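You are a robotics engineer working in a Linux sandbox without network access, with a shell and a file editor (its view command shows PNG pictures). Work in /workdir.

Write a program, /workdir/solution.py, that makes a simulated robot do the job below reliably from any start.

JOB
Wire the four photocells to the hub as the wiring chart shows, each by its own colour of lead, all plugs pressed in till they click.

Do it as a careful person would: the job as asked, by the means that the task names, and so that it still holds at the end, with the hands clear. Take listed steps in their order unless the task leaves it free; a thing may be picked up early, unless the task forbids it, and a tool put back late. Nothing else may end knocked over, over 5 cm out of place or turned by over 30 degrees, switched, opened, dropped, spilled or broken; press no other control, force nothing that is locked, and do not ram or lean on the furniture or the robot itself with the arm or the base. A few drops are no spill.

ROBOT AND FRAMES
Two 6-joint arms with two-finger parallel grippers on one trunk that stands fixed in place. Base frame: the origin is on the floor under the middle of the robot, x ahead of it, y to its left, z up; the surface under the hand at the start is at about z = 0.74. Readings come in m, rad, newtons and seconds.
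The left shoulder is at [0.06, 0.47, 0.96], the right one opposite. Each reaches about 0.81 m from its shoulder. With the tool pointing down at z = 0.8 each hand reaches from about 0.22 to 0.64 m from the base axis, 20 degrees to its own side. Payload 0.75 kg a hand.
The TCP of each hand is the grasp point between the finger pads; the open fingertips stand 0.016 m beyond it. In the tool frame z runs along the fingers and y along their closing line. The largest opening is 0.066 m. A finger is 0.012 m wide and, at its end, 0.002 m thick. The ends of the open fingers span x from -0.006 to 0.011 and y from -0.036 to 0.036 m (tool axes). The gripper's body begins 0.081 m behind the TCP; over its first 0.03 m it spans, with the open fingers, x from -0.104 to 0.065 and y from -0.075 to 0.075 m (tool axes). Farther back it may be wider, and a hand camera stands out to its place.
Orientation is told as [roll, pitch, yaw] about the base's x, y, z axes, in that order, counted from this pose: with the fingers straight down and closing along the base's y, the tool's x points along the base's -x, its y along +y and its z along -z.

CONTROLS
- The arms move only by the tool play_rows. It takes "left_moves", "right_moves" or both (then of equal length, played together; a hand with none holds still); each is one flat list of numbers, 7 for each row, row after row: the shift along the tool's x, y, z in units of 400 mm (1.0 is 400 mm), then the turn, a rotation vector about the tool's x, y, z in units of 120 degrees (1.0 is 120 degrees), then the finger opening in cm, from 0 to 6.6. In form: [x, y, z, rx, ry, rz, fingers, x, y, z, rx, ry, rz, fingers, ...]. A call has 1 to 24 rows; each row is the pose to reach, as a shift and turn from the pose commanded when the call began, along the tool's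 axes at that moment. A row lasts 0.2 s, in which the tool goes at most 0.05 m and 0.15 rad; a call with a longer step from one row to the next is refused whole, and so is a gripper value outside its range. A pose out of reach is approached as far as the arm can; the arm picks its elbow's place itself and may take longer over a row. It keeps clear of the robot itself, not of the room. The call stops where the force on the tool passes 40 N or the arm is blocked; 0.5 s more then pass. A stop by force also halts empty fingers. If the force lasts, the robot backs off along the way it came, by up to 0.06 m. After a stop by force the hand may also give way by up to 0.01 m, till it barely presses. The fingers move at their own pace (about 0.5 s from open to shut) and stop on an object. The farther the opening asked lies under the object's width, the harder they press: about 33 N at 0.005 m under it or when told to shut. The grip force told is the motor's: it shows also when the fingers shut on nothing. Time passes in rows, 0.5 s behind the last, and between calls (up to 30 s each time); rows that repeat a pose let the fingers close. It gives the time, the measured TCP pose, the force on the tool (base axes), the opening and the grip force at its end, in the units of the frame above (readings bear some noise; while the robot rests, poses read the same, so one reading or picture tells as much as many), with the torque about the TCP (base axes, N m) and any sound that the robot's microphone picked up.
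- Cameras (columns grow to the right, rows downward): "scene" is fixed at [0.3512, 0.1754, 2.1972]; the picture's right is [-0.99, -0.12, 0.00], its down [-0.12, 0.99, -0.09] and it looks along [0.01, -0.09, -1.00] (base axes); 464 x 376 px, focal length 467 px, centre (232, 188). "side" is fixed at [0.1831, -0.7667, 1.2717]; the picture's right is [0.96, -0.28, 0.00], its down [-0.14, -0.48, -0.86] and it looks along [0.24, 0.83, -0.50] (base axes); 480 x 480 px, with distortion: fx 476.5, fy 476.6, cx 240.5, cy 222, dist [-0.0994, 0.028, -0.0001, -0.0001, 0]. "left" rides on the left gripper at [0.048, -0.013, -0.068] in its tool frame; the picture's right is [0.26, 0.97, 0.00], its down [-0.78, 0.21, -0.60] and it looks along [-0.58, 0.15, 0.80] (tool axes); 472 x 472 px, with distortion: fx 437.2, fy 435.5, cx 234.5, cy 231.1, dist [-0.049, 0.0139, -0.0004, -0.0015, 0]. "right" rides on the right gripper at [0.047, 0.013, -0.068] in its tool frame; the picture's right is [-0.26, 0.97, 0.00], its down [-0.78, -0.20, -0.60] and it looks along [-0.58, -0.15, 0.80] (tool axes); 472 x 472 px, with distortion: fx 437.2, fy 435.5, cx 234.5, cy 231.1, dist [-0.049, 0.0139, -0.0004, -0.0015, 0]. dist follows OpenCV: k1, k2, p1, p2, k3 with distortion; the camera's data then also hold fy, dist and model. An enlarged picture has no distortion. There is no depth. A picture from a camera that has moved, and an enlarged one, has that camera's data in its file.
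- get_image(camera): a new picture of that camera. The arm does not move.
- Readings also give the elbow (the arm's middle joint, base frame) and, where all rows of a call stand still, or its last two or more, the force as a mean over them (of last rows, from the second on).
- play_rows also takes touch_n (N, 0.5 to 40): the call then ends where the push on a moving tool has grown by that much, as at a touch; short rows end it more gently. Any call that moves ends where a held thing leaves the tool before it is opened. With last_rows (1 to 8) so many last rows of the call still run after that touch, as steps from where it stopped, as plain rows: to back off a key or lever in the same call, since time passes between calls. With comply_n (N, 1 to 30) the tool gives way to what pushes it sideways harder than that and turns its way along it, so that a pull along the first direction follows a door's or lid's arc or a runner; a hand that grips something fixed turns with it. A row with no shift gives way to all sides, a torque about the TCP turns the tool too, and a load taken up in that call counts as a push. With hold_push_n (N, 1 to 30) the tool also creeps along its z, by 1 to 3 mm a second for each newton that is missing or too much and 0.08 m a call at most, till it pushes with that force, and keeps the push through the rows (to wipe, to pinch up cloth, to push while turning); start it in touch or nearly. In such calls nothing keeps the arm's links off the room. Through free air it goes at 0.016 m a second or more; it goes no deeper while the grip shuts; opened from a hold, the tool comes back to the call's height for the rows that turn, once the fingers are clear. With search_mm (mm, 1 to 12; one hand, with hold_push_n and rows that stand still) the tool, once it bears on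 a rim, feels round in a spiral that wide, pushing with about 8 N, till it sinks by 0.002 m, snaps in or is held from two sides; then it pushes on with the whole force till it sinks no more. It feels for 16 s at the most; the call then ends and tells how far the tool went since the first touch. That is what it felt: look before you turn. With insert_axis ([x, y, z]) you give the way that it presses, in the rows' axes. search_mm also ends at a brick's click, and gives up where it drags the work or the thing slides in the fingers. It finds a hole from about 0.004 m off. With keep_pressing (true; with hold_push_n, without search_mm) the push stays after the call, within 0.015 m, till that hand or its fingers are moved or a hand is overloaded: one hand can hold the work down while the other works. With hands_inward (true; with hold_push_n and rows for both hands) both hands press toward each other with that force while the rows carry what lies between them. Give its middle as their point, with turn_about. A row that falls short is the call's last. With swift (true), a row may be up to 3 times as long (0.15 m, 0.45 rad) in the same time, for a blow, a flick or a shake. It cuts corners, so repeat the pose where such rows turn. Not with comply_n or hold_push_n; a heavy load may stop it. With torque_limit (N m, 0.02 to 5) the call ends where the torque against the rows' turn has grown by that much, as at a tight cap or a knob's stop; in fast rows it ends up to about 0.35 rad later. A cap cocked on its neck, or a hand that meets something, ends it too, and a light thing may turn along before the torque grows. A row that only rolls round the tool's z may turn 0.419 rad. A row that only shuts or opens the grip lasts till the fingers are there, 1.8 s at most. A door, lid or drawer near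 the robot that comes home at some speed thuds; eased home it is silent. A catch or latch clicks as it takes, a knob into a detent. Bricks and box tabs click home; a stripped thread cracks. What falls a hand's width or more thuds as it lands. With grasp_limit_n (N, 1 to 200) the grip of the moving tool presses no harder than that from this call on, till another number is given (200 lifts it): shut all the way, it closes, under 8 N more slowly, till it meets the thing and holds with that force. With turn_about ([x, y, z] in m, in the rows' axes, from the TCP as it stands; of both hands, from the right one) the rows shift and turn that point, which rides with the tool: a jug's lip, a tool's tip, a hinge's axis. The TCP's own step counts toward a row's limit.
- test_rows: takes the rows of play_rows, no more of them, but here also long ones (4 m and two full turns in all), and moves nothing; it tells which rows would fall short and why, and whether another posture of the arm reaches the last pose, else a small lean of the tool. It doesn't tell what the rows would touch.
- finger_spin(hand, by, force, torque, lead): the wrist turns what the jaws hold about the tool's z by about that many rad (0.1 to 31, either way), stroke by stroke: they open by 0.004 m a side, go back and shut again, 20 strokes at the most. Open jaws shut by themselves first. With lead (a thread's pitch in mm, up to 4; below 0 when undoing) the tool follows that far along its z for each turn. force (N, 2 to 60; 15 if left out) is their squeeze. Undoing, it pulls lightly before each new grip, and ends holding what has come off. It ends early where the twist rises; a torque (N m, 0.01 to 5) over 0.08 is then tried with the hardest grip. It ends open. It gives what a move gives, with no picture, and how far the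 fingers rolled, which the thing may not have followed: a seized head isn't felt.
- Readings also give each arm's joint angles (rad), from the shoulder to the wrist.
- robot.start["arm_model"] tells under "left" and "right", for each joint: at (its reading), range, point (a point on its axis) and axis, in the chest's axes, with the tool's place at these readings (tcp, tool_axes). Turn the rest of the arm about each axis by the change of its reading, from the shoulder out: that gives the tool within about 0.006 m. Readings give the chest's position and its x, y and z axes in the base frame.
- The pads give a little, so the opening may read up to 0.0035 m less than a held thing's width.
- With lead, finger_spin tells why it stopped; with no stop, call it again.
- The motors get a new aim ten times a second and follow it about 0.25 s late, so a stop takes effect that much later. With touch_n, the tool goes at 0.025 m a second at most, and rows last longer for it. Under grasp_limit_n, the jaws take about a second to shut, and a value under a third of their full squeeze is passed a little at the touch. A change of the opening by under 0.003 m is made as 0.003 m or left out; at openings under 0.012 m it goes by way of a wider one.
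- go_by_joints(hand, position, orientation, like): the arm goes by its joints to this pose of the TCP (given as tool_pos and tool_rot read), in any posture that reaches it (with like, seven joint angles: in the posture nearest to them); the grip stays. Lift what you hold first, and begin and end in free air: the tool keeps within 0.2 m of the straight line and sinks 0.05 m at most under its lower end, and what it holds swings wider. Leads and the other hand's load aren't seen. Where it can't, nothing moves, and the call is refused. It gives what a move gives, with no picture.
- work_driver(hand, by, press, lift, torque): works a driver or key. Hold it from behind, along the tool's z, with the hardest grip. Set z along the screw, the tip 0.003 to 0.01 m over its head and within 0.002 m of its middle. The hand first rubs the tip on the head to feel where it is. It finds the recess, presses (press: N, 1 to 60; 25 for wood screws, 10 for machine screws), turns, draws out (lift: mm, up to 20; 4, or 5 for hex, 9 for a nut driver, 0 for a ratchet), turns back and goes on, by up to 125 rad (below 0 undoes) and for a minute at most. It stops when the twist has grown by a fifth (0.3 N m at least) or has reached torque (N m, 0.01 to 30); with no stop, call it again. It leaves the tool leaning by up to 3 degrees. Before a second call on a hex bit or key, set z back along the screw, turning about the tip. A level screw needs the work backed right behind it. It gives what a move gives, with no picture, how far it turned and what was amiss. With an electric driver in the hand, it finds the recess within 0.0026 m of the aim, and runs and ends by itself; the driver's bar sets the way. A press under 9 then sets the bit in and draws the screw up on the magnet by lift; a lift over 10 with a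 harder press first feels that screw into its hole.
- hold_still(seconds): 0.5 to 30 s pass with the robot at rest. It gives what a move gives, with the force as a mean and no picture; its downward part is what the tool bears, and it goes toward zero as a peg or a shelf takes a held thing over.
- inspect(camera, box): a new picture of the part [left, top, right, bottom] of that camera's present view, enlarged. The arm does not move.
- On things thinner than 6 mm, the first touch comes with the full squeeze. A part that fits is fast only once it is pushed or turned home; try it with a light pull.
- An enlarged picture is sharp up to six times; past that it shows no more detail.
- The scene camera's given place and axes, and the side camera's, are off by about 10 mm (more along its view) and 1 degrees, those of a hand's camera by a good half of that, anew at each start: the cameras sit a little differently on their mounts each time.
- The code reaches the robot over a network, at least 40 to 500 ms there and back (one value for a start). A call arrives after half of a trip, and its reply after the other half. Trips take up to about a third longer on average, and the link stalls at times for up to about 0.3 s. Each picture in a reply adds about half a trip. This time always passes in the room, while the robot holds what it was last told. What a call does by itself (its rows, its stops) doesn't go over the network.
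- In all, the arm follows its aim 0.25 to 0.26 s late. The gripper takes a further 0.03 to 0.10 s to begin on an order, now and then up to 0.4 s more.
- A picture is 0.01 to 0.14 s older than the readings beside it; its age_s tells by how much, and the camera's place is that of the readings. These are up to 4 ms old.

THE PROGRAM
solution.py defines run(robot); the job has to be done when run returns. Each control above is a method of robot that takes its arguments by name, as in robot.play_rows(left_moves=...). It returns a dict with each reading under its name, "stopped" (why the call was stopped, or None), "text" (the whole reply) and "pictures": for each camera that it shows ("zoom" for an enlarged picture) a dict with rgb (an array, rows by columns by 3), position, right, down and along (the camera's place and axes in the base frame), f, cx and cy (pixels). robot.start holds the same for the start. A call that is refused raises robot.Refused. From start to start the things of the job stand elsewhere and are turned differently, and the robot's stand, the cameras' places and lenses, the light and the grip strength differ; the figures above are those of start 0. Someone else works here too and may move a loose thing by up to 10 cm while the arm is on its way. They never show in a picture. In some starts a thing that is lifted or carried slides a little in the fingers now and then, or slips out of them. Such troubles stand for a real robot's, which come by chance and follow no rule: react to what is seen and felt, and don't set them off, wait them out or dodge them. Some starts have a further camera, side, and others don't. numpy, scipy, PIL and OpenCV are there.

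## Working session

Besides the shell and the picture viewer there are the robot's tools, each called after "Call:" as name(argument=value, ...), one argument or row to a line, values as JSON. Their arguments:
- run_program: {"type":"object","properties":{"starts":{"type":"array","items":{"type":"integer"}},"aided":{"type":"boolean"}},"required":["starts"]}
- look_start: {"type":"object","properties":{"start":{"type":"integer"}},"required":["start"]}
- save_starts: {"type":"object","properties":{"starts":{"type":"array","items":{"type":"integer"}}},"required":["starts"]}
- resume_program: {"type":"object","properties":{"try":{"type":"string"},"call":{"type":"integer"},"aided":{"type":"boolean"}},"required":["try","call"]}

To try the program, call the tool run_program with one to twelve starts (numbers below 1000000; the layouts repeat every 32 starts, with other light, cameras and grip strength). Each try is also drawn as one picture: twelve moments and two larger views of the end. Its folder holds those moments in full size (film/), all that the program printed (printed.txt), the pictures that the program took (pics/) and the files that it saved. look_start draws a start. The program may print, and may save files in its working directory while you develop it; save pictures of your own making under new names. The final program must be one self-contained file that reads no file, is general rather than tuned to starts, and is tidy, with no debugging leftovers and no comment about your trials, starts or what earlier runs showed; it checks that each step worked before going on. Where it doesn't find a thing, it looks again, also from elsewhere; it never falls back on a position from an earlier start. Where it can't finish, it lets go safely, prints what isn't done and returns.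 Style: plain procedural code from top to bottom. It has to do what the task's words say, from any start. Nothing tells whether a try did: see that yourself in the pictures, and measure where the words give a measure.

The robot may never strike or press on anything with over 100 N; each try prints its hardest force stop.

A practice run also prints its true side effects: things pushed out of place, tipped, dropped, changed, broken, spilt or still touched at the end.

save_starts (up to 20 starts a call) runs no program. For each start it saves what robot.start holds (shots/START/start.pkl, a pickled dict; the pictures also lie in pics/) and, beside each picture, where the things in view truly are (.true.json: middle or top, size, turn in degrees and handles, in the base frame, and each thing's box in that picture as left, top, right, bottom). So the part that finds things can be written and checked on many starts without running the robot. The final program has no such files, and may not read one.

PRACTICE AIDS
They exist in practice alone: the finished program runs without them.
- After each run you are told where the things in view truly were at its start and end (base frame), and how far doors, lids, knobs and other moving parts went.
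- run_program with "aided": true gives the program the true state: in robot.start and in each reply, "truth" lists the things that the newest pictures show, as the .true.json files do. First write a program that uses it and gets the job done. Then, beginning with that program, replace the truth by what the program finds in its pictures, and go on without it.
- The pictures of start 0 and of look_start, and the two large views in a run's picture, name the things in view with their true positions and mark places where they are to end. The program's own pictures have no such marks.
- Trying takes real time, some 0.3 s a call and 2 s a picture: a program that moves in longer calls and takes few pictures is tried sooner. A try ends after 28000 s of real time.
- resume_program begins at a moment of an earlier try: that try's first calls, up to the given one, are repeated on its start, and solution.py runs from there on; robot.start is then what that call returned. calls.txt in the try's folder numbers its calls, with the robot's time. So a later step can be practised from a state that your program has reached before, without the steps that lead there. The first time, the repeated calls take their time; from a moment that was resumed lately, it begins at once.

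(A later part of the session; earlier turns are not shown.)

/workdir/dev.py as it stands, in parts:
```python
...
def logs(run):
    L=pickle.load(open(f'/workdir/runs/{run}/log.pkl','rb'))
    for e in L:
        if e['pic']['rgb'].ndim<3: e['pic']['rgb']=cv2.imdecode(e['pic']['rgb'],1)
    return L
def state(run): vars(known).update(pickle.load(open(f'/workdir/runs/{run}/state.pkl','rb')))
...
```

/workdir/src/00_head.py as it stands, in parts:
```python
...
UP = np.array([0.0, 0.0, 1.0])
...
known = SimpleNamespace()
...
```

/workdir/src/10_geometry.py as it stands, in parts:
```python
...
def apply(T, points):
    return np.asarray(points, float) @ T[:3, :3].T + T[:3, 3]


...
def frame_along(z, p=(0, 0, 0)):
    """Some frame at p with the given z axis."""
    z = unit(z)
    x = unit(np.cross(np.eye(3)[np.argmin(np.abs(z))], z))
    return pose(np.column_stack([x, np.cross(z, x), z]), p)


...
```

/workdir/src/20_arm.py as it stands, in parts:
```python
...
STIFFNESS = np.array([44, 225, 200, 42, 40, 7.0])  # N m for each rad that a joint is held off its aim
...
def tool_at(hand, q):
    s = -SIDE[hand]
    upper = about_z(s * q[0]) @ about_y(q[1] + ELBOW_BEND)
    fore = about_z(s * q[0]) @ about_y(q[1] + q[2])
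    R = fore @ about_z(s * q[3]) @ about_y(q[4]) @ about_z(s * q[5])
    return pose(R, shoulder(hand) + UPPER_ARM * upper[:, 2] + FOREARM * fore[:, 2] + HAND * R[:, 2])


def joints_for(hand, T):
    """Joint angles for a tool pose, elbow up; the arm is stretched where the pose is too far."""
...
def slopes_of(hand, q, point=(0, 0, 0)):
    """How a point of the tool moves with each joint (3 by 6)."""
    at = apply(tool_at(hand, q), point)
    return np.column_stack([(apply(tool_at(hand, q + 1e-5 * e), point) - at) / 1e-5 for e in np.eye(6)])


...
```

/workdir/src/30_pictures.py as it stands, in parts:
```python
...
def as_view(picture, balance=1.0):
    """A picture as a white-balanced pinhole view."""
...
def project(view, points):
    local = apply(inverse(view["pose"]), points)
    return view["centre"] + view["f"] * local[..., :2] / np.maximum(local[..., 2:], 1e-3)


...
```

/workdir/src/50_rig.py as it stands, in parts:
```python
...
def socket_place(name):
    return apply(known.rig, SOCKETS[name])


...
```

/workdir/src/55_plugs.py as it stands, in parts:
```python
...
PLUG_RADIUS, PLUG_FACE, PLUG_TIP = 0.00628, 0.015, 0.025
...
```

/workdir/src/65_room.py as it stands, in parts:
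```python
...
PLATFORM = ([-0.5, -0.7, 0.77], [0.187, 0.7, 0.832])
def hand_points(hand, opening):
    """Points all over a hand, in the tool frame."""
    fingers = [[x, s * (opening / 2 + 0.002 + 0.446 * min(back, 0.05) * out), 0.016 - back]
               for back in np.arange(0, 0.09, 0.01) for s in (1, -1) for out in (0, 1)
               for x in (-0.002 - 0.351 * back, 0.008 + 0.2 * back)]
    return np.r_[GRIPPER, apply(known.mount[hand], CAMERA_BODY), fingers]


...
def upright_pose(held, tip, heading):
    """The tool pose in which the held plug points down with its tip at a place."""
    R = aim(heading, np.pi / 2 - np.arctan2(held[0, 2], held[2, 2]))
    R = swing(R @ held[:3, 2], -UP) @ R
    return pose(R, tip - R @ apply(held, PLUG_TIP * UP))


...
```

Call:
run_program(
  starts=[6,10,11,19,30,31],
)

```text
start 6: the program ran to its end; ended at 47 s after 35 calls; force stops 0; side effects: none; picture: runs/038_start6/film.png
truly, at the start (base frame, m): yellow lead middle [0.372, -0.266, 0.743]; yellow plug middle [0.254, -0.317, 0.746], turned -56.0 degrees; yellow plug middle [0.281, -0.356, 0.746], turned -56.0 degrees; green lead middle [0.425, 0.288, 0.745]; green plug middle [0.294, 0.274, 0.746], turned -75.0 degrees; green plug middle [0.318, 0.224, 0.746], turned -75.0 degrees; blue lead middle [0.41, 0.321, 0.744]; blue plug middle [0.312, 0.406, 0.746], turned -121.0 degrees; blue plug middle [0.294, 0.366, 0.746], turned -123.0 degrees; red lead middle [0.396, -0.109, 0.761]; red plug middle [0.278, -0.14, 0.746], turned -67.0 degrees; red plug middle [0.297, -0.184, 0.746], turned -67.0 degrees
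truly, at the end (base frame, m): yellow lead middle [0.372, -0.266, 0.743]; yellow plug middle [0.254, -0.317, 0.746], turned -56.0 degrees; yellow plug middle [0.281, -0.356, 0.746], turned -56.0 degrees; green lead middle [0.425, 0.288, 0.745]; green plug middle [0.294, 0.274, 0.746], turned -75.0 degrees; green plug middle [0.318, 0.224, 0.746], turned -75.0 degrees; blue lead middle [0.41, 0.321, 0.744]; blue plug middle [0.312, 0.406, 0.746], turned -121.0 degrees; blue plug middle [0.294, 0.366, 0.746], turned -123.0 degrees; red lead middle [0.396, -0.109, 0.761]; red plug middle [0.278, -0.14, 0.746], turned -67.0 degrees; red plug middle [0.297, -0.184, 0.746], turned -67.0 degrees; short belt module middle [0.325, -0.77, 0.747], turned -91.0 degrees; long belt module middle [0.235, -0.785, 0.747], turned -88.0 degrees; long belt module middle [0.415, -0.785, 0.747], turned -91.0 degrees; short belt module middle [0.235, -0.885, 0.747], turned -88.0 degrees

start 10: the program ran to its end; ended at 55 s after 35 calls; force stops 0; side effects: none; picture: runs/038_start10/film.png
truly, at the start (base frame, m): yellow lead middle [0.556, -0.361, 0.744]; yellow plug middle [0.436, -0.369, 0.746], turned -69.0 degrees; yellow plug middle [0.435, -0.418, 0.746], turned -74.0 degrees; green lead middle [0.515, 0.228, 0.743]; green plug middle [0.387, 0.22, 0.746], turned -76.0 degrees; green plug middle [0.399, 0.174, 0.746], turned -76.0 degrees; blue lead middle [0.521, 0.34, 0.743]; blue plug middle [0.393, 0.353, 0.746], turned -85.0 degrees; blue plug middle [0.398, 0.305, 0.746], turned -85.0 degrees; red lead middle [0.53, -0.304, 0.744]; red plug middle [0.41, -0.255, 0.746], turned -106.0 degrees; red plug middle [0.406, -0.304, 0.746],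 turned -101.0 degrees
truly, at the end (base frame, m): yellow lead middle [0.556, -0.361, 0.744]; yellow plug middle [0.436, -0.369, 0.746], turned -69.0 degrees; yellow plug middle [0.435, -0.418, 0.746], turned -74.0 degrees; green lead middle [0.515, 0.228, 0.743]; green plug middle [0.387, 0.22, 0.746], turned -76.0 degrees; green plug middle [0.399, 0.174, 0.746], turned -76.0 degrees; blue lead middle [0.521, 0.34, 0.743]; blue plug middle [0.393, 0.353, 0.746], turned -85.0 degrees; blue plug middle [0.398, 0.305, 0.746], turned -85.0 degrees; red lead middle [0.53, -0.304, 0.744]; red plug middle [0.41, -0.255, 0.746], turned -106.0 degrees; red plug middle [0.406, -0.304, 0.746], turned -101.0 degrees; long belt module middle [0.285, -0.885, 0.747], turned -88.0 degrees; short belt module middle [0.375, -0.87, 0.747], turned -91.0 degrees; long belt module middle [0.465, -0.885, 0.747], turned -91.0 degrees

start 11: the program ran to its end; ended at 46 s after 35 calls; force stops 0; side effects: none; picture: runs/038_start11/film.png
truly, at the start (base frame, m): yellow lead middle [0.401, -0.28, 0.744]; yellow plug middle [0.277, -0.324, 0.746], turned -60.0 degrees; yellow plug middle [0.308, -0.36, 0.746], turned -63.0 degrees; green lead middle [0.449, 0.364, 0.743]; green plug middle [0.324, 0.336, 0.746], turned -67.0 degrees; green plug middle [0.343, 0.292, 0.746], turned -67.0 degrees; blue lead middle [0.451, 0.473, 0.743]; blue plug middle [0.324, 0.478, 0.746], turned -82.0 degrees; blue plug middle [0.33, 0.431, 0.746], turned -82.0 degrees; red lead middle [0.398, -0.221, 0.745]; red plug middle [0.294, -0.163, 0.746], turned -103.0 degrees; red plug middle [0.27, -0.19, 0.746], turned -109.0 degrees; wiring chart middle [0.65,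 0.128, 0.873], turned -96.0 degrees
truly, at the end (base frame, m): yellow lead middle [0.401, -0.28, 0.744]; yellow plug middle [0.277, -0.324, 0.746], turned -60.0 degrees; yellow plug middle [0.308, -0.36, 0.746], turned -63.0 degrees; green lead middle [0.449, 0.364, 0.743]; green plug middle [0.324, 0.336, 0.746], turned -67.0 degrees; green plug middle [0.343, 0.292, 0.746], turned -67.0 degrees; blue lead middle [0.451, 0.473, 0.743]; blue plug middle [0.324, 0.478, 0.746], turned -82.0 degrees; blue plug middle [0.33, 0.431, 0.746], turned -82.0 degrees; red lead middle [0.398, -0.221, 0.745]; red plug middle [0.294, -0.163, 0.746], turned -103.0 degrees; red plug middle [0.27, -0.19, 0.746], turned -109.0 degrees; short belt module middle [0.275, -0.77, 0.747], turned -91.0 degrees; long belt module middle [0.185, -0.785, 0.747], turned -88.0 degrees; long belt module middle [0.365, -0.785, 0.747], turned -91.0 degrees; long belt module middle [0.275, -0.885, 0.747], turned -93.0 degrees

start 19: the program ran to its end; ended at 51 s after 30 calls; force stops 0; side effects: none; picture: runs/038_start19/film.png
truly, at the start (base frame, m): yellow lead middle [0.317, -0.3, 0.744]; yellow plug middle [0.19, -0.304, 0.746], turned -83.0 degrees; yellow plug middle [0.199, -0.346, 0.746], turned -78.0 degrees; green lead middle [0.306, 0.278, 0.743]; green plug middle [0.214, 0.247, 0.746], turned -95.0 degrees; green plug middle [0.21, 0.199, 0.746], turned -95.0 degrees; blue lead middle [0.35, 0.531, 0.743]; blue plug middle [0.222, 0.526, 0.746], turned -77.0 degrees; blue plug middle [0.232, 0.48, 0.746], turned -77.0 degrees; red lead middle [0.392, -0.254, 0.744]; red plug middle [0.298, -0.166, 0.746], turned -122.0 degrees; red plug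 middle [0.275, -0.208, 0.746], turned -121.0 degrees; wiring chart middle [0.597, 0.048, 0.873], turned -87.0 degrees
truly, at the end (base frame, m): yellow lead middle [0.317, -0.3, 0.744]; yellow plug middle [0.19, -0.304, 0.746], turned -83.0 degrees; yellow plug middle [0.199, -0.346, 0.746], turned -78.0 degrees; green lead middle [0.306, 0.278, 0.743]; green plug middle [0.214, 0.247, 0.746], turned -95.0 degrees; green plug middle [0.21, 0.199, 0.746], turned -95.0 degrees; blue lead middle [0.35, 0.531, 0.743]; blue plug middle [0.222, 0.526, 0.746], turned -77.0 degrees; blue plug middle [0.232, 0.48, 0.746], turned -77.0 degrees; red lead middle [0.392, -0.254, 0.744]; red plug middle [0.298, -0.166, 0.746], turned -122.0 degrees; red plug middle [0.275, -0.208, 0.746], turned -121.0 degrees; short belt module middle [0.225, -0.72, 0.747], turned -91.0 degrees; long belt module middle [0.315, -0.735, 0.747], turned -91.0 degrees; short belt module middle [0.397, -0.835, 0.747], turned -87.0 degrees

start 30: the program ran to its end; ended at 46 s after 35 calls; force stops 0; side effects: none; picture: runs/038_start30/film.png
truly, at the start (base frame, m): yellow lead middle [0.393, -0.207, 0.745]; yellow plug middle [0.275, -0.257, 0.746], turned -57.0 degrees; yellow plug middle [0.303, -0.297, 0.746], turned -58.0 degrees; green lead middle [0.539, 0.35, 0.743]; green plug middle [0.412, 0.33, 0.746], turned -70.0 degrees; green plug middle [0.428, 0.285, 0.746], turned -70.0 degrees; blue lead middle [0.408, 0.496, 0.743]; blue plug middle [0.28, 0.494, 0.746], turned -78.0 degrees; blue plug middle [0.29, 0.447, 0.746], turned -78.0 degrees; red lead middle [0.405, -0.207, 0.745]; red plug middle [0.312, -0.109, 0.746], turned -129.0 degrees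; red plug middle [0.291, -0.165, 0.747], turned -129.0 degrees; wiring chart middle [0.719, 0.123, 0.873], turned -93.0 degrees
truly, at the end (base frame, m): yellow lead middle [0.393, -0.207, 0.745]; yellow plug middle [0.275, -0.257, 0.746], turned -57.0 degrees; yellow plug middle [0.303, -0.297, 0.746], turned -58.0 degrees; green lead middle [0.539, 0.35, 0.743]; green plug middle [0.412, 0.33, 0.746], turned -70.0 degrees; green plug middle [0.428, 0.285, 0.746], turned -70.0 degrees; blue lead middle [0.408, 0.496, 0.743]; blue plug middle [0.28, 0.494, 0.746], turned -78.0 degrees; blue plug middle [0.29, 0.447, 0.746], turned -78.0 degrees; red lead middle [0.405, -0.207, 0.745]; red plug middle [0.312, -0.109, 0.746], turned -129.0 degrees; red plug middle [0.291, -0.165, 0.747], turned -129.0 degrees; short belt module middle [0.325, -0.72, 0.747], turned -91.0 degrees; long belt module middle [0.235, -0.735, 0.747], turned -88.0 degrees; long belt module middle [0.415, -0.735, 0.747], turned -91.0 degrees; short belt module middle [0.235, -0.835, 0.747], turned -88.0 degrees

start 31: the program ran to its end; ended at 43 s after 35 calls; force stops 0; side effects: none; picture: runs/038_start31/film.png
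truly, at the start (base frame, m): yellow lead middle [0.435, -0.306, 0.745]; yellow plug middle [0.315, -0.354, 0.747], turned -62.0 degrees; yellow plug middle [0.342, -0.395, 0.746], turned -55.0 degrees; green lead middle [0.455, 0.265, 0.743]; green plug middle [0.33, 0.237, 0.746], turned -67.0 degrees; green plug middle [0.348, 0.193, 0.746], turned -67.0 degrees; blue lead middle [0.51, 0.37, 0.743]; blue plug middle [0.387, 0.408, 0.746], turned -96.0 degrees; blue plug middle [0.382, 0.36, 0.746], turned -96.0 degrees; red lead middle [0.379, -0.287, 0.744]; red plug middle [0.269, -0.228, 0.746], turned -113.0 degrees; red plug middle [0.251, -0.269, 0.746], turned -109.0 degrees; wiring chart middle [0.632, -0.051, 0.873], turned -90.0 degrees
truly, at the end (base frame, m): yellow lead middle [0.435, -0.306, 0.745]; yellow plug middle [0.315, -0.354, 0.747], turned -62.0 degrees; yellow plug middle [0.342, -0.395, 0.746], turned -55.0 degrees; green lead middle [0.455, 0.265, 0.743]; green plug middle [0.33, 0.237, 0.746], turned -67.0 degrees; green plug middle [0.348, 0.193, 0.746], turned -67.0 degrees; blue lead middle [0.51, 0.37, 0.743]; blue plug middle [0.387, 0.408, 0.746], turned -96.0 degrees; blue plug middle [0.382, 0.36, 0.746], turned -96.0 degrees; red lead middle [0.379, -0.287, 0.744]; red plug middle [0.269, -0.228, 0.746], turned -113.0 degrees; red plug middle [0.251, -0.269, 0.746], turned -109.0 degrees; short belt module middle [0.275, -0.82, 0.747], turned -91.0 degrees; long belt module middle [0.185, -0.835, 0.747], turned -88.0 degrees; long belt module middle [0.365, -0.835, 0.747], turned -91.0 degrees
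```

```bash
cd /workdir && cat mont.py | head -20; cat > tmp/cross.py <<'E'
exec(open('/workdir/dev.py').read())
def views_of(run):
    state(run); out=[]
    for e in logs(run):
        if e['tag']=='table':
            v=as_view(e['pic'],known.balance['scene']); v['pose']=known.scene_error@v['pose']; out.append(v)
    return out
if __name__=='__main__':
    ims=[]
    for s in (6,10,11,19,30,31):
        vs=views_of(f'038_start{s}')
        v=vs[0] if s==6 else vs[2]
        c=project(v,np.array([0.42,0.3 if s==6 else -0.28,0.742])); h=130
        c=np.clip(c,h,np.array(v['rgb'].shape[1::-1])-h).astype(int)
        im=np.clip(v['rgb'][c[1]-h:c[1]+h,c[0]-h:c[0]+h],0,255).astype('u1')
        print(s,v['rgb'].shape,np.linalg.norm(v['pose'][:3,3]-[.4,-.3,.74])/v['f'])
        ims.append(cv2.resize(im,None,fx=2,fy=2,interpolation=cv2.INTER_CUBIC))
    from PIL import Image
    Image.fromarray(np.vstack([np.hstack(ims[:3]),np.hstack(ims[3:])])).save('/workdir/tmp/a.png')
E
PYTHONPATH=. python tmp/cross.py
```

```text
import pickle,sys,numpy as np,cv2
def mont(ims,cols,name):
    h=max(i.shape[0] for i in ims);w=max(i.shape[1] for i in ims)
    rows=(len(ims)+cols-1)//cols
    M=np.zeros((rows*h,cols*w,3),np.uint8)
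    for k,i in enumerate(ims):
        if i.ndim==2: i=np.dstack([i]*3)
        M[k//cols*h:k//cols*h+i.shape[0],k%cols*w:k%cols*w+i.shape[1]]=i
    cv2.imwrite(name,M[:,:,::-1])
if __name__=='__main__':
    cam=sys.argv[1];a,b=int(sys.argv[2]),int(sys.argv[3])
    ims=[]
    for s in range(a,b):
        d=pickle.load(open(f'shots/{s}/start.pkl','rb'))
        if cam in d['pictures']:
            i=d['pictures'][cam]['rgb'].copy()
            cv2.putText(i,str(s),(5,20),0,0.7,(255,0,255),2)
            ims.append(i)
    mont(ims,4,sys.argv[4])Traceback (most recent call last):
  File "/workdir/tmp/cross.py", line 1, in <module>
    exec(open('/workdir/dev.py').read())
    ~~~~^^^^^^^^^^^^^^^^^^^^^^^^^^^^^^^^
  File "<string>", line 2, in <module>
  File "/workdir/src/00_head.py", line 7, in <module>
    import cv2
ModuleNotFoundError: No module named 'cv2'
```

View /workdir/tmp/a.png

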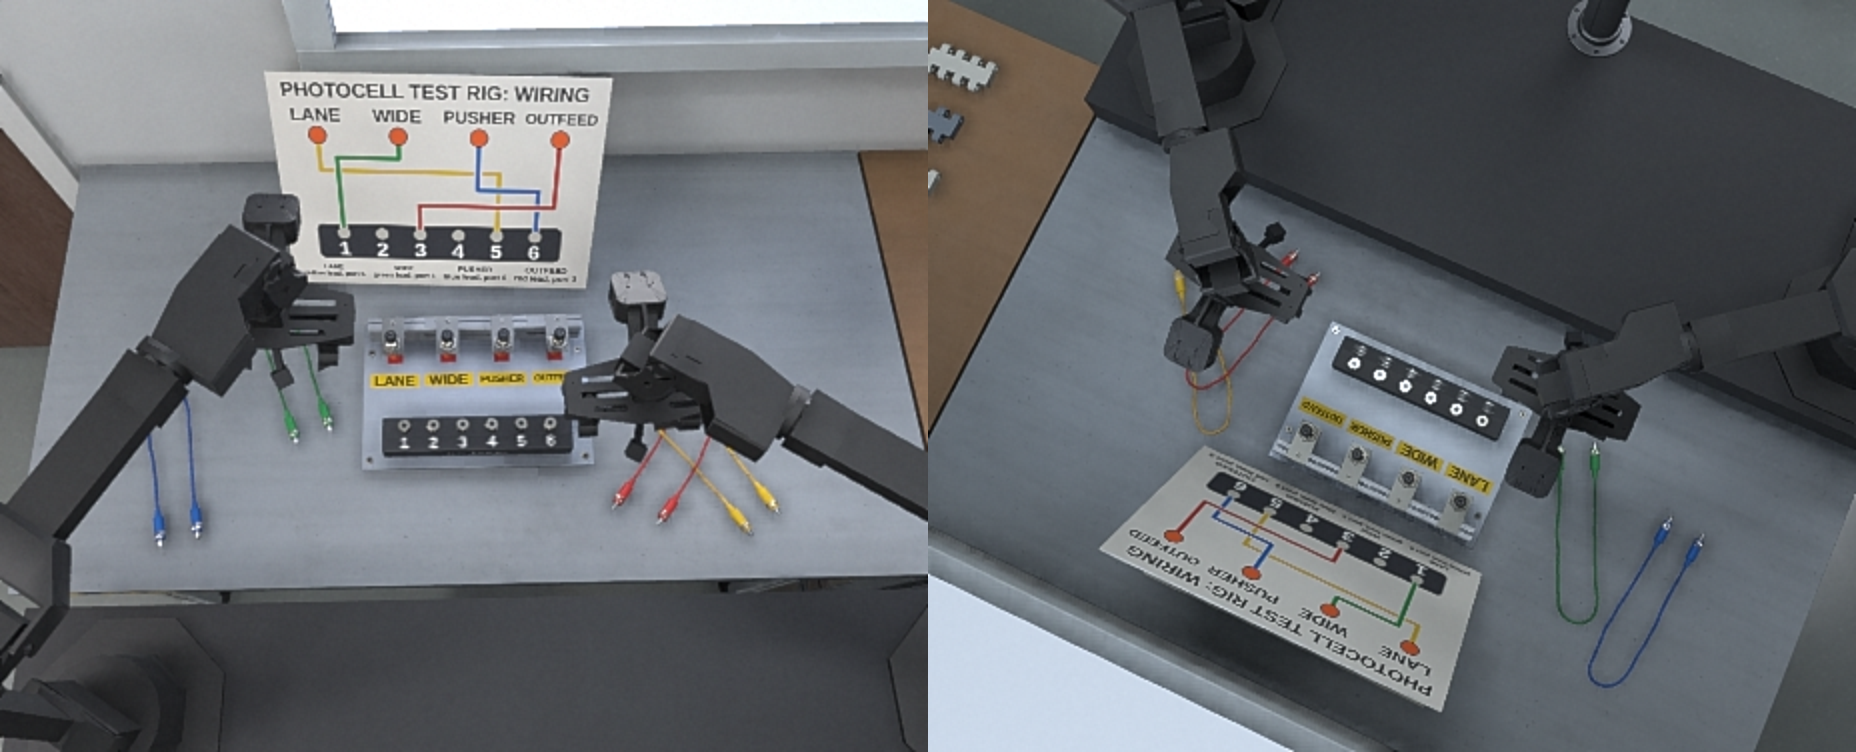

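```bash
cd /workdir; PYTHONPATH=$PYTHONPATH:. python tmp/cross.py
```

```text
6 (376, 464, 3) 0.0015081662818773683
10 (376, 464, 3) 0.0014055012170938695
11 (376, 464, 3) 0.0013941200626216383
19 (376, 464, 3) 0.00141976414759271
30 (376, 464, 3) 0.0014047727020915983
31 (376, 464, 3) 0.001426676916357349
```

View /workdir/tmp/a.png

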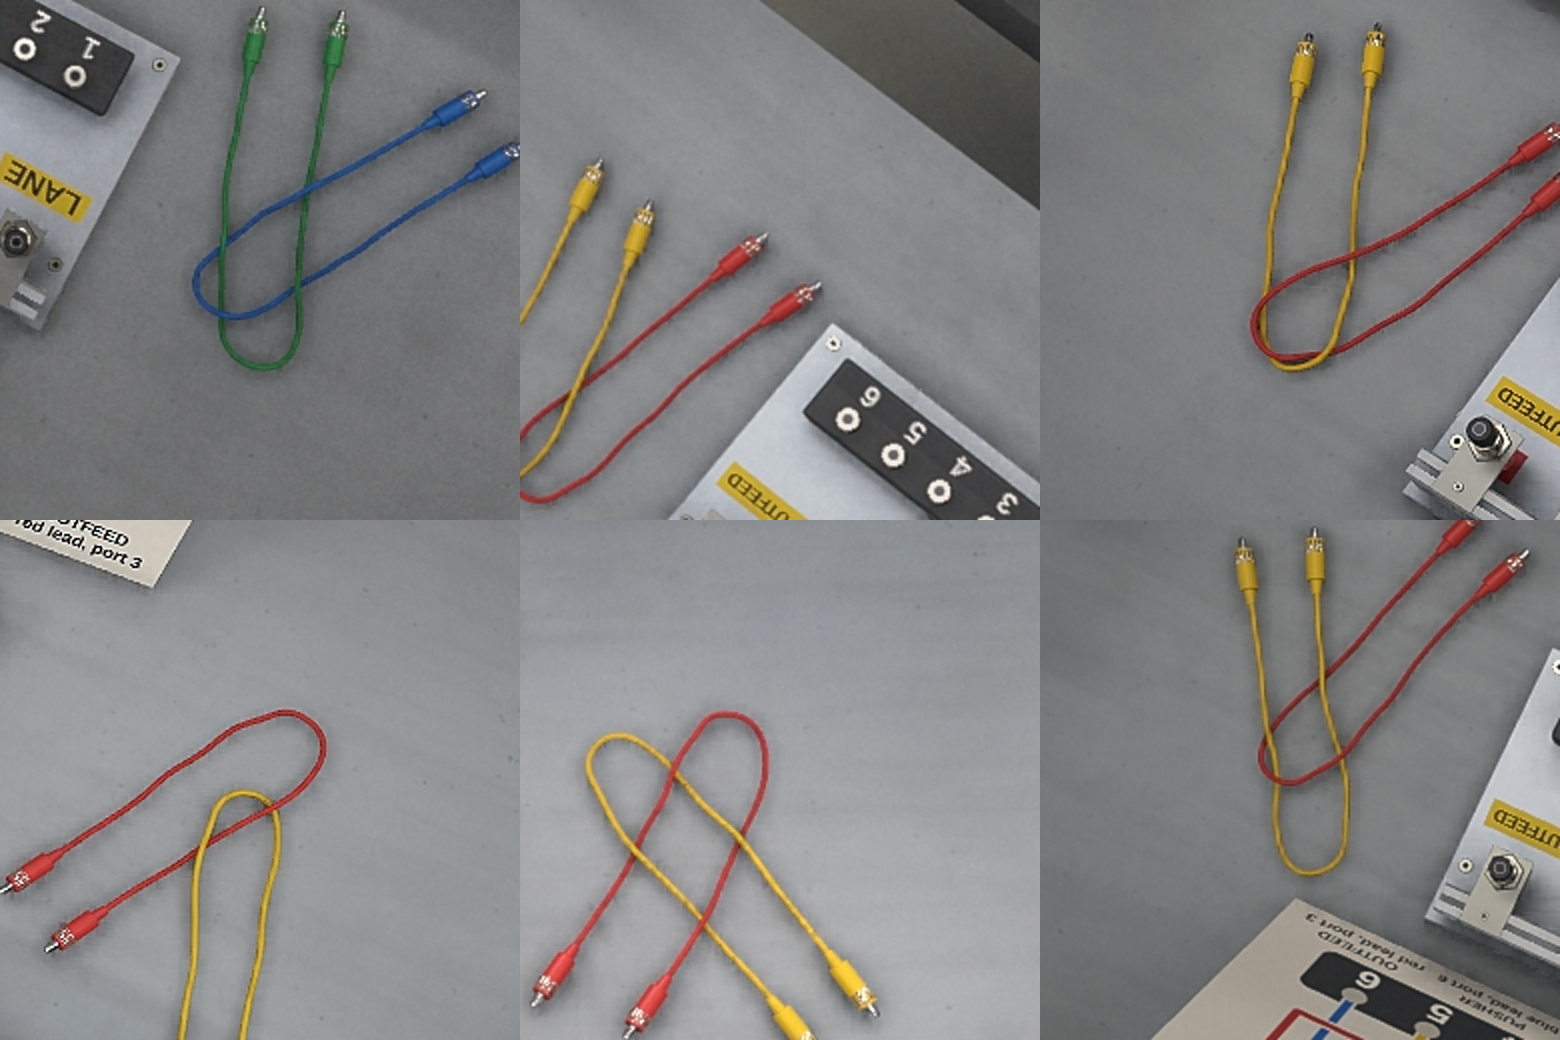

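```bash
cd /workdir
cat pstat.py | head -30; grep -nE "STEP|plug in|press|no click|held|boot|CLICK|FELT|tip error" runs/037_start4/trace.txt | sed -n '/port 6/,$p' | cut -c1-150 | awk 'NR<45'
```

```text
# pstat.py RUN... : first press of each plug_in: posture, drift, outcome
import sys,re
exec(open('dev.py').read())
rows=[]
for run in sys.argv[1:]:
  for d in sorted(glob.glob(f'runs/{run}_start*')):
    try: L=pickle.load(open(d+'/log.pkl','rb'))
    except Exception: continue
    cur=None
    for l in open(d+'/trace.txt'):
        w=l.split()
        if len(w)<3: continue
        if w[1:3]==['plug','in']:
            cur=dict(run=d[5:],t=int(w[0]),hand=w[3],sock=' '.join(w[4:-2]),h=float(w[-2]),r=float(w[-1]),p=[],done=False); rows.append(cur)
        elif cur and not cur['done']:
            if w[1]=='press':
                v=[float(x) for x in re.findall(r'-?\d+\.?\d*',l.split('press')[1])]; cur['p'].append(v); cur['tp']=int(w[0])
            elif w[1]=='CLICK': cur['done']='ok'
            elif w[1] in('no','TROUBLE'): cur['done']='FAIL'
    for c in rows:
        if c['run']==d[5:] and c['p']:
            e=[e for e in L if e['tag'].startswith('look') and e['t']>=c['t']][0]; c['q']=joints_for(c['hand'],e['tool'][c['hand']])
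rows=[c for c in rows if c['p']]
for c in sorted(rows,key=lambda c:c['q'][2]):
    p=np.array(c['p']); k=-2 if c['done']=='ok' and len(p)>1 else -1; dr=about_z(np.radians(c['h']))[:2,:2].T@p[k,1:3]
    if c['q'][2]<1.0 or c['done']!='ok' or np.hypot(*dr)>3: print(c['run'][1:],c['t'],c['hand'][0],c['sock'],int(c['h']),c['r'],'elbow %.2f q5 %.2f'%(c['q'][2],c['q'][4]),'F',int(p[-1,0]),'drift',dr.round(1),c['done'])
for lo,hi in((0,.7),(.7,.85),(.85,1),(1,1.3),(1.3,1.6),(1.6,3)):
    S=[c for c in rows if lo<=c['q'][2]<hi]; D=np.array([about_z(np.radians(c['h']))[:2,:2].T@np.array(c['p'])[-2 if c['done']=='ok' and len(c['p'])>1 else -1,1:3] for c in S])
    if S: print(lo,hi,len(S),'fail',sum(c['done']!='ok' for c in S),'F',np.mean([c['p'][-1][0] for c in S]).round(1),'drift',D.mean(0).round(1),D.std(0).round(1))
97:347 STEP blue ['right', 'left'] {'left': None, 'right': None} ['PUSHER', 'port 6']
104:369 STEP blue ['right', 'left'] {'left': 'neck', 'right': None} ['PUSHER', 'port 6']
124:408 STEP blue ['right', 'left'] {'left': 'neck', 'right': 'plug'} ['PUSHER', 'port 6']
125:408 held [ 6.4045 -0.3534 13.4797] [ 0.7702 -0.0071  0.6377] tip moved [-1.2313 -0.532   1.2149] 0.86
127:408 plug in right PUSHER 15.0 0.807
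129:414 held [ 6.3787 -0.3928 13.5717] [ 0.77   -0.0044  0.638 ] tip moved [-0.031   0.0283  0.0988] 0.881
130:420 tip error [-0.9835 -0.0245  3.9009]
131:422 tip error [ 1.654  -0.5374  3.3031] [-0.6, -0.7, 2.7]
132:423 tip error [ 0.6816 -0.9932 -1.7267] [-0.5, -1.8, 4.2]
133:426   press 4 [-0.2  0.4 -2.2] [0.8, 1.0, 8.1] None
134:429   press 8 [-0.2  0.4 -3.8] [2.7, 0.1, 10.5] None
135:432   press 11 [-0.3  0.6 -4.6] [0.0, 0.1, 15.6] None
136:436   press 14 [-0.4  0.5 -5.2] [3.7, 1.4, 15.6] None
138:438   press 17 [-2.   0.  -8.9] [4.2, 2.7, 17.1] snap
139:440 CLICK PUSHER [0. 0.] 0
140:451 STEP blue ['right', 'left'] {'left': 'neck', 'right': None} ['port 6']
167:494 STEP blue ['right', 'left'] {'left': 'neck', 'right': 'plug'} ['port 6']
168:494 held [ 4.4691 -0.4107 14.7942] [ 0.7536 -0.0054  0.6573] tip moved [-2.5392 -0.5446  3.0403] 0.806
170:505 plug in right port 6 85.0 0.807
172:513 held [ 4.6587 -0.3718 14.5541] [ 0.7514 -0.0001  0.6598] tip moved [ 0.135   0.1709 -0.1771] 0.952
173:517 tip error [0.2463 0.0879 5.5465]
174:519 tip error [-1.135  -0.2663  1.1322] [-5.6, -2.9, 3.1]
175:521 tip error [-0.0948  0.0268 -1.5994] [-4.8, -6.0, 5.9]
176:524   press 4 [-0.   1.6 -2.1] [-3.8, -2.6, 5.8] None
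177:527   press 8 [ 0.2  1.6 -3.4] [-1.0, -0.3, 8.6] None
178:530   press 11 [ 0.   1.3 -3.8] [1.5, 3.9, 9.2] None
179:533   press 14 [-0.1 -0.  -4.4] [-1.9, 1.7, 13.0] None
180:536   press 17 [-0.1 -0.3 -5.3] [-2.7, 1.4, 19.0] None
181:539   press 20 [ 0.  -0.6 -6.9] [-1.3, 4.5, 17.7] None
182:542   press 20 [-0.2 -1.1 -7.3] [0.3, 5.4, 15.4] None
184:544 held [ 4.3845 -0.3436 14.2653] [ 0.7318 -0.0035  0.6815] tip moved [-0.7659 -0.0584  0.2546] 0.879
185:544 no click [ 0.101  -0.0414 -8.6403]
187:569 held [ 6.467  -0.3311 14.4565] [ 0.817  -0.002   0.5766] tip moved [ 4.2135  0.0519 -2.4318] 0.901
189:622 held [ 6.4269 -0.3936 14.4561] [ 0.8137 -0.0051  0.5812] tip moved [-0.1217 -0.1404  0.1141] 0.973
190:624 tip error [ 0.3077 -0.037   4.8565]
191:626 tip error [-0.2416  0.5607  1.3707] [-3.4, -2.4, 3.5]
192:627 tip error [-0.1041 -0.8858 -1.5177] [-4.7, -2.2, 3.1]
193:630   press 4 [ 0.7  0.4 -2.4] [-1.1, 0.7, 3.9] None
194:633   press 8 [ 0.1  0.3 -3.3] [-0.4, 4.1, 5.8] None
195:636   press 11 [ 0.   0.3 -3.7] [-1.0, 3.5, 11.0] None
196:639   press 14 [-0.1 -0.2 -4.5] [-0.4, 4.4, 12.0] None
197:642   press 17 [-0.1 -1.1 -5.4] [-0.9, 4.0, 18.1] None
198:645   press 20 [-0.2 -2.4 -7.6] [-1.1, 5.2, 18.1] None
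200:648   press 20 [ 0.  -2.2 -8.6] [0.2, 4.1, 17.9] snap
```

```bash
cd /workdir && grep -E "STEP|plug in|press|no click|held|boot|CLICK|FELT|tip error" runs/037_start4/trace.txt | sed -n '/plug in left port 3/,$p' | cut -c1-140 | grep -v "tip error" | head -90
```

```text
1048 plug in left port 3 -35.0 0.562
1053 held [ 5.7127  0.4333 10.9946] [0.7697 0.0112 0.6383] tip moved [-0.2318  0.1328  0.4191] 0.705
1064   press 4 [-0.  -0.1 -2.3] [1.0, 0.3, 6.2] None
1066   press 8 [ 0.3  0.1 -3.3] [2.6, 0.1, 9.5] None
1070   press 11 [ 0.2  0.3 -4.6] [3.3, -4.5, 10.9] None
1073   press 14 [ 0.2  0.3 -4.9] [2.9, -2.1, 15.1] None
1076   press 17 [ 0.1  0.4 -5.6] [3.7, -3.1, 16.7] None
1077   press 20 [ 0.1  0.5 -5.9] [5.2, -4.0, 15.8] None
1080   press 20 [-0.3  0.7 -6.4] [7.1, -6.2, 13.2] None
1082 held [ 5.5     0.4137 10.462 ] [0.6678 0.0168 0.7441] tip moved [-2.7583  0.1202  2.1117] 0.699
1082 no click [ 2.2417 -0.7741 -7.8473]
1102 held [ 6.0528  0.4134 10.5   ] [0.7724 0.0019 0.6352] tip moved [ 3.166  -0.3722 -2.6857] 0.7
1130 held [ 6.1219  0.2837 10.3905] [ 0.8009 -0.0025  0.5988] tip moved [ 0.7817 -0.2407 -1.0179] 0.832
1141   press 4 [ 0.   0.5 -1.8] [1.4, 3.1, 8.9] None
1144   press 8 [ 0.1  0.3 -2.9] [2.5, 0.5, 10.3] None
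1147   press 11 [ 0.   0.2 -3.7] [2.0, -0.9, 13.7] None
1150   press 14 [ 0.1  0.5 -4.2] [2.3, 3.4, 17.4] None
1151   press 17 [ 0.   0.6 -4.2] [2.6, 2.7, 16.4] None
1152   press 20 [ 0.1  0.6 -4.2] [1.8, 2.8, 17.5] None
1155   press 20 [ 0.1  0.7 -4.4] [3.1, -2.0, 16.7] None
1157 held [ 5.9204  0.3609 10.3422] [0.7773 0.0087 0.629 ] tip moved [-0.79    0.3573  0.7068] 0.793
1157 no click [ 0.9263 -0.2748 -7.4775]
1164 boot 5.6
1168   press 8 [ 0.6 -1.4 -0.1] [1.2, -0.2, 10.7] None
1171   press 12 [ 0.4 -0.5 -0.3] [1.6, -0.3, 13.7] None
1174   press 16 [ 0.8 -0.1 -1.1] [0.9, 2.4, 19.9] None
1177   press 20 [ 0.9  0.  -1.5] [3.1, 0.4, 23.4] None
1180   press 24 [ 1.  -0.6 -2.2] [3.5, 1.5, 26.2] None
1181   press 28 [ 1.  -0.7 -2.2] [3.2, -1.5, 29.2] None
1182   press 32 [ 1.  -0.7 -2.3] [3.2, -0.3, 30.2] None
1207 held [ 5.3102  0.233  11.5762] [0.8387 0.0066 0.5446] tip moved [ 1.2062  0.3968 -1.1785] 0.682
1239 held [ 5.0167  0.2901 12.3798] [ 0.8551 -0.0034  0.5184] tip moved [ 0.1179 -0.1908  0.1487] 0.831
1249   press 4 [-0.   0.1 -2.8] [3.3, -3.7, 6.7] None
1251   press 8 [ 0.1  0.1 -4.2] [4.1, -1.7, 8.1] None
1252   press 11 [ 0.3  0.2 -4.2] [3.8, -2.5, 9.5] None
1253   press 14 [ 0.2  0.1 -4.2] [3.1, -1.8, 9.0] None
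1254   press 17 [ 0.2  0.2 -4.2] [3.1, -1.5, 9.5] None
1255   press 20 [ 0.2  0.1 -4.3] [3.3, -0.9, 9.6] None
1258   press 20 [ 0.1  0.2 -4.7] [5.0, -4.2, 7.5] None
1260 held [ 5.1914  0.4234 12.4133] [ 0.8768 -0.0007  0.4809] tip moved [ 0.7162  0.1992 -0.9048] 0.734
1260 no click [ 0.3409 -0.083  -2.5986]
1263 held [ 4.9946  0.3513 12.4531] [0.86   0.0018 0.5102] tip moved [-0.6157 -0.0098  0.7737] 0.878
1265 STEP red ['right', 'left'] {'left': 'plug', 'right': None} ['port 3']
1265 held [ 5.0428  0.3324 12.4072] [0.8597 0.0006 0.5108] tip moved [ 0.0393 -0.0481 -0.0307] 0.852
1265 plug in left port 3 -90.0 0.312
1279 held [ 5.5536  0.0893 11.0111] [0.8395 0.0015 0.5434] tip moved [ 0.005  -0.2199 -0.581 ] 0.877
1287   press 4 [-0.1  0.4 -2.6] [-2.4, 6.0, 9.4] None
1290   press 8 [ 0.1  0.4 -4. ] [-1.2, 3.3, 9.6] None
1293   press 11 [ 0.2  0.3 -4.7] [-2.1, 1.9, 14.3] None
1296   press 14 [ 0.3  0.4 -5.1] [-2.3, 2.8, 17.8] None
1299   press 17 [ 0.2  0.7 -5.6] [-1.9, 1.6, 19.9] None
1302   press 20 [ 0.1  0.8 -6. ] [-1.0, 0.9, 21.5] None
1305   press 20 [ 0.2  0.6 -6.1] [-2.8, 0.9, 20.5] None
1307 held [ 5.4426  0.1385 10.9383] [0.8194 0.0074 0.5732] tip moved [-0.6135  0.196   0.6725] 0.741
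1307 no click [ 0.6435 -1.0207 -7.9309]
1326 held [ 5.6163  0.1959 11.0245] [ 0.8807 -0.0022  0.4737] tip moved [ 1.7073 -0.1822 -2.403 ] 0.868
1348 held [ 5.495   0.2526 11.589 ] [0.8752 0.0074 0.4836] tip moved [-0.2581  0.2968  0.8141] 0.616
1356   press 4 [ 0.1 -0.1 -3.5] [0.5, 0.3, 5.8] None
1359   press 8 [ 0.   0.3 -4. ] [0.6, -1.0, 8.8] None
1362   press 11 [ 0.   0.1 -5. ] [0.3, -1.0, 10.9] None
1365   press 14 [ 0.1  0.3 -5.6] [-0.5, -1.2, 14.8] None
1368   press 17 [ 0.   0.5 -6.1] [-0.5, -2.7, 15.8] None
1371   press 20 [ 0.2  0.5 -6.6] [2.1, -2.0, 21.6] None
1374   press 20 [ 0.2  0.7 -6.8] [0.0, -2.1, 20.7] None
1376 held [ 5.3435  0.1545 11.2801] [0.8314 0.007  0.5557] tip moved [-1.2483 -0.109   1.4921] 0.793
1376 no click [ 0.466  -1.8985 -7.7712]
1382 boot 5.6
1385   press 8 [-0.   0.5  0.1] [0.3, -2.8, 4.8] None
1388   press 12 [ 0.5  1.4 -0.3] [0.0, -0.6, 11.3] None
1391   press 16 [ 0.7  2.5 -0.5] [-1.5, -0.5, 15.8] None
1394   press 20 [ 0.6  2.3 -1. ] [0.3, -1.0, 21.0] None
1397   press 24 [ 0.4  2.5 -2.4] [-2.7, 0.4, 24.8] None
1400   press 28 [ 0.3  2.1 -4.6] [-3.3, 0.6, 27.9] snap
1402 CLICK port 3 [0. 0.] 1
```

```bash
cd /workdir && awk '$0 ~ / 11(4[0-9]|5[0-6])\./' runs/037_start4/calls.txt | cut -c1-220 | head; sed -n 1,3p runs/037_start4/calls.txt | cut -c1-200
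cat > tmp/stall.py <<'E'
exec(open('/workdir/dev.py').read())
state('037_start4')
print(known.rig[:3,3])
def loaded(hand,T,point,F):
    q=joints_for(hand,T)-known.offsets[hand]
    return tool_at(hand,q-F*slopes_of(hand,q,point)[2]/STIFFNESS)
for name,p,z,h,depth,Fs in (('1076',[5.7,.4,11],[.77,.011,.638],-35,7.5,(17,20)),('1150',[6.1,.3,10.4],[.80,0,.599],-35,6.5,(14,17)),('1251',[5,.3,12.4],[.855,0,.518],-35,4,(8,11)),('1305 ok',[5.5,.1,11],[.84,0,.543],-90,7,(20,28))):
    held=frame_along(z,np.array(p)/1e3)
    T=upright_pose(held,socket_place('port 3')-depth*1e-3*UP,np.radians(h))
    for F in (0,*Fs):
        L=loaded('left',T,apply(held,PLUG_TIP*UP),F)
        P=apply(L,hand_points('left',0.012))
        beyond=np.maximum(PLATFORM[0]-P,P-PLATFORM[1]); d=np.linalg.norm(np.maximum(beyond,0),axis=-1)+np.minimum(beyond.max(-1),0)
        print(name,F,'gap',round(1e3*d.min(),1),'at',P[d.argmin()].round(3),hand_points('left',0.012)[d.argmin()].round(3),'tcp',L[:3,3].round(3), 'q',joints_for('left',L).round(2))
import pickle
R=pickle.load(open('tmp/rigs.pkl','rb')); print(R if not isinstance(R,dict) else {k:np.round(np.asarray(v)[:2,3] if np.ndim(v)==2 else v,2).tolist() for k,v in R.items()})
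E
PYTHONPATH=$PYTHONPATH:. python tmp/stall.py
```

```text
685 1140.8 s play_rows
686 1143.8 s play_rows
687 1146.9 s play_rows
688 1149.9 s play_rows
689 1150.9 s play_rows
690 1152.0 s play_rows
691 1155.0 s play_rows
692 1156.8 s play_rows
1 3.5 s play_rows
2 3.8 s get_image
3 4.2 s get_image
[ 0.3041 -0.0211  0.7478]
1076 0 gap 3.4 at [0.19  0.033 0.811] [ 0.068 -0.031 -0.079] tcp [ 0.292 -0.006  0.816] q [ 1.3   0.58  1.91 -1.83  0.51  2.29]
1076 17 gap -13.2 at [ 0.174 -0.004  0.818] [ 0.026 -0.075 -0.081] tcp [0.281 0.009 0.782] q [ 1.3   0.62  1.94 -1.8   0.47  2.29]
1076 20 gap -14.9 at [ 0.172 -0.002  0.814] [ 0.026 -0.075 -0.081] tcp [0.278 0.011 0.776] q [ 1.3   0.63  1.94 -1.8   0.46  2.29]
1150 0 gap 3.3 at [0.19  0.032 0.807] [ 0.068 -0.031 -0.079] tcp [ 0.292 -0.007  0.817] q [ 1.31  0.59  1.93 -1.92  0.56  2.38]
1150 14 gap -13.2 at [ 0.173 -0.006  0.819] [ 0.026 -0.075 -0.081] tcp [0.282 0.005 0.788] q [ 1.31  0.62  1.95 -1.9   0.52  2.39]
1150 17 gap -15.5 at [ 0.172 -0.003  0.814] [ 0.026 -0.075 -0.081] tcp [0.28  0.008 0.782] q [ 1.31  0.63  1.95 -1.89  0.51  2.39]
1251 0 gap 0.4 at [0.187 0.033 0.799] [ 0.068 -0.031 -0.079] tcp [ 0.287 -0.006  0.82 ] q [ 1.33  0.61  1.97 -2.09  0.67  2.57]
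1251 8 gap -9.3 at [ 0.171 -0.008  0.823] [ 0.026 -0.075 -0.081] tcp [0.282 0.001 0.802] q [ 1.33  0.63  1.98 -2.07  0.64  2.57]
1251 11 gap -14.5 at [ 0.169 -0.005  0.818] [ 0.026 -0.075 -0.081] tcp [0.28  0.004 0.795] q [ 1.33  0.63  1.98 -2.07  0.63  2.57]
1305 ok 0 gap 29.7 at [0.217 0.089 0.833] [ 0.026 -0.075 -0.081] tcp [0.286 0.003 0.809] q [ 0.9   0.61  1.96  1.93  0.64 -2.47]
1305 ok 20 gap 23.1 at [0.21  0.08  0.835] [-0.016 -0.075 -0.081] tcp [0.281 0.025 0.768] q [ 0.9   0.65  1.99  1.9   0.57 -2.47]
1305 ok 28 gap 20.1 at [0.207 0.079 0.83 ] [-0.026 -0.075 -0.081] tcp [0.278 0.035 0.753] q [ 0.9   0.67  2.    1.89  0.54 -2.47]
[array([0.3987, 0.0804, 0.748 ]), array([0.3458, 0.0326, 0.748 ]), array([0.3588, 0.1281, 0.748 ]), array([0.401, 0.03 , 0.748]), array([ 0.2983, -0.0203,  0.748 ]), array([ 0.3495, -0.0207,  0.748 ]), array([0.3968, 0.0304, 0.748 ]), array([ 0.401 , -0.0692,  0.748 ]), array([ 0.3458, -0.0185,  0.748 ]), array([0.3478, 0.0298, 0.748 ]), array([ 0.4492, -0.0684,  0.748 ]), array([0.3487, 0.0318, 0.748 ]), array([ 0.3477, -0.069 ,  0.748 ]), array([0.3991, 0.0327, 0.748 ]), array([0.4017, 0.0818, 0.748 ]), array([0.3534, 0.132 , 0.748 ]), array([0.4477, 0.0784, 0.748 ]), array([0.4011, 0.1278, 0.748 ]), array([ 0.3483, -0.0187,  0.748 ]), array([0.296 , 0.0782, 0.748 ]), array([0.3546, 0.0289, 0.748 ]), array([ 0.3989, -0.0189,  0.748 ]), array([ 0.3496, -0.0218,  0.748 ]), array([ 0.3485, -0.0704,  0.748 ]), array([0.4537, 0.0818, 0.748 ]), array([ 0.4008, -0.0722,  0.748 ]), array([0.4013, 0.0829, 0.748 ]), array([ 0.3462, -0.0668,  0.748 ]), array([ 0.3514, -0.0191,  0.748 ]), array([0.3505, 0.1257, 0.748 ]), array([0.4012, 0.082 , 0.748 ]), array([ 0.3541, -0.0187,  0.748 ])]
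```

```bash
cd /workdir
cat runs/029_*/trace.txt runs/036_*/trace.txt runs/037_*/trace.txt | grep -E "press .*snap" | awk '{print $3}' | sort -n | uniq -c | tr '\n' ' '; echo; grep -E "no click" runs/025_*/trace.txt runs/029_*/trace.txt runs/036_*/trace.txt runs/037_*/trace.txt | sed 's/runs.//; s/.trace.txt//' | awk '{printf "%s %s | ", $1, $NF}' | fold -w 200; echo; grep -hE "^[0-9]+ grip .* (plug)" runs/037_*/trace.txt | awk '{print int($6)}' | sort -n | uniq -c | tr '\n' ' '; cat tmp/geo2.py
```

```text
      1 8      47 11      73 14      67 17      47 20       1 28 
025_start0:348 -8.2415] | 025_start10:389 -7.4522] | 025_start10:838 -8.1005] | 029_start13:586 -8.4117] | 029_start18:364 ] | 029_start18:519 -6.2093] | 029_start18:620 -5.5416] | 029_start18:761 -5.
6639] | 029_start18:926 -6.2175] | 029_start18:1027 -6.8842] | 029_start18:1167 -5.8353] | 029_start19:740 -8.7467] | 036_start12:1014 -7.5571] | 036_start24:571 -7.6396] | 036_start24:1264 -7.0486] |
 037_start26:609 ] | 037_start4:544 -8.6403] | 037_start4:963 ] | 037_start4:1082 -7.8473] | 037_start4:1157 -7.4775] | 037_start4:1260 -2.5986] | 037_start4:1307 -7.9309] | 037_start4:1376 -7.7712] |
 
     16 30      46 31      97 32     107 33 exec(open('tmp/geo.py').read().split('seen=set()')[0])
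from itertools import permutations
from functools import lru_cache
seen=set()
for s in range(32):
    key=tuple(np.round(rigs[s][:2]/0.05+[0,.4]))
    if key in seen: continue
    seen.add(key); known.rig=pose(p=rigs[s]); known.chart=chart_of(s)
    @lru_cache(None)
    def f(c,before):
        known.seated={k:b for b in before for k in W[b]}
        return max((fitness(h,W[c]),h) for h in SIDE)
    rows=[]
    for p in permutations(W):
        r=[f(c,frozenset(p[:i])) for i,c in enumerate(p)]
        rows.append((round(min(x[0] for x in r),2),round(sum(x[0] for x in r),2),' '.join(f'{c[0]}{x[1][0]}{x[0]:.2f}' for c,x in zip(p,r))))
    rows.sort(reverse=True)
    print(s,rigs[s][:2].round(2),' | '.join(r[2] for r in rows[:4]))
```

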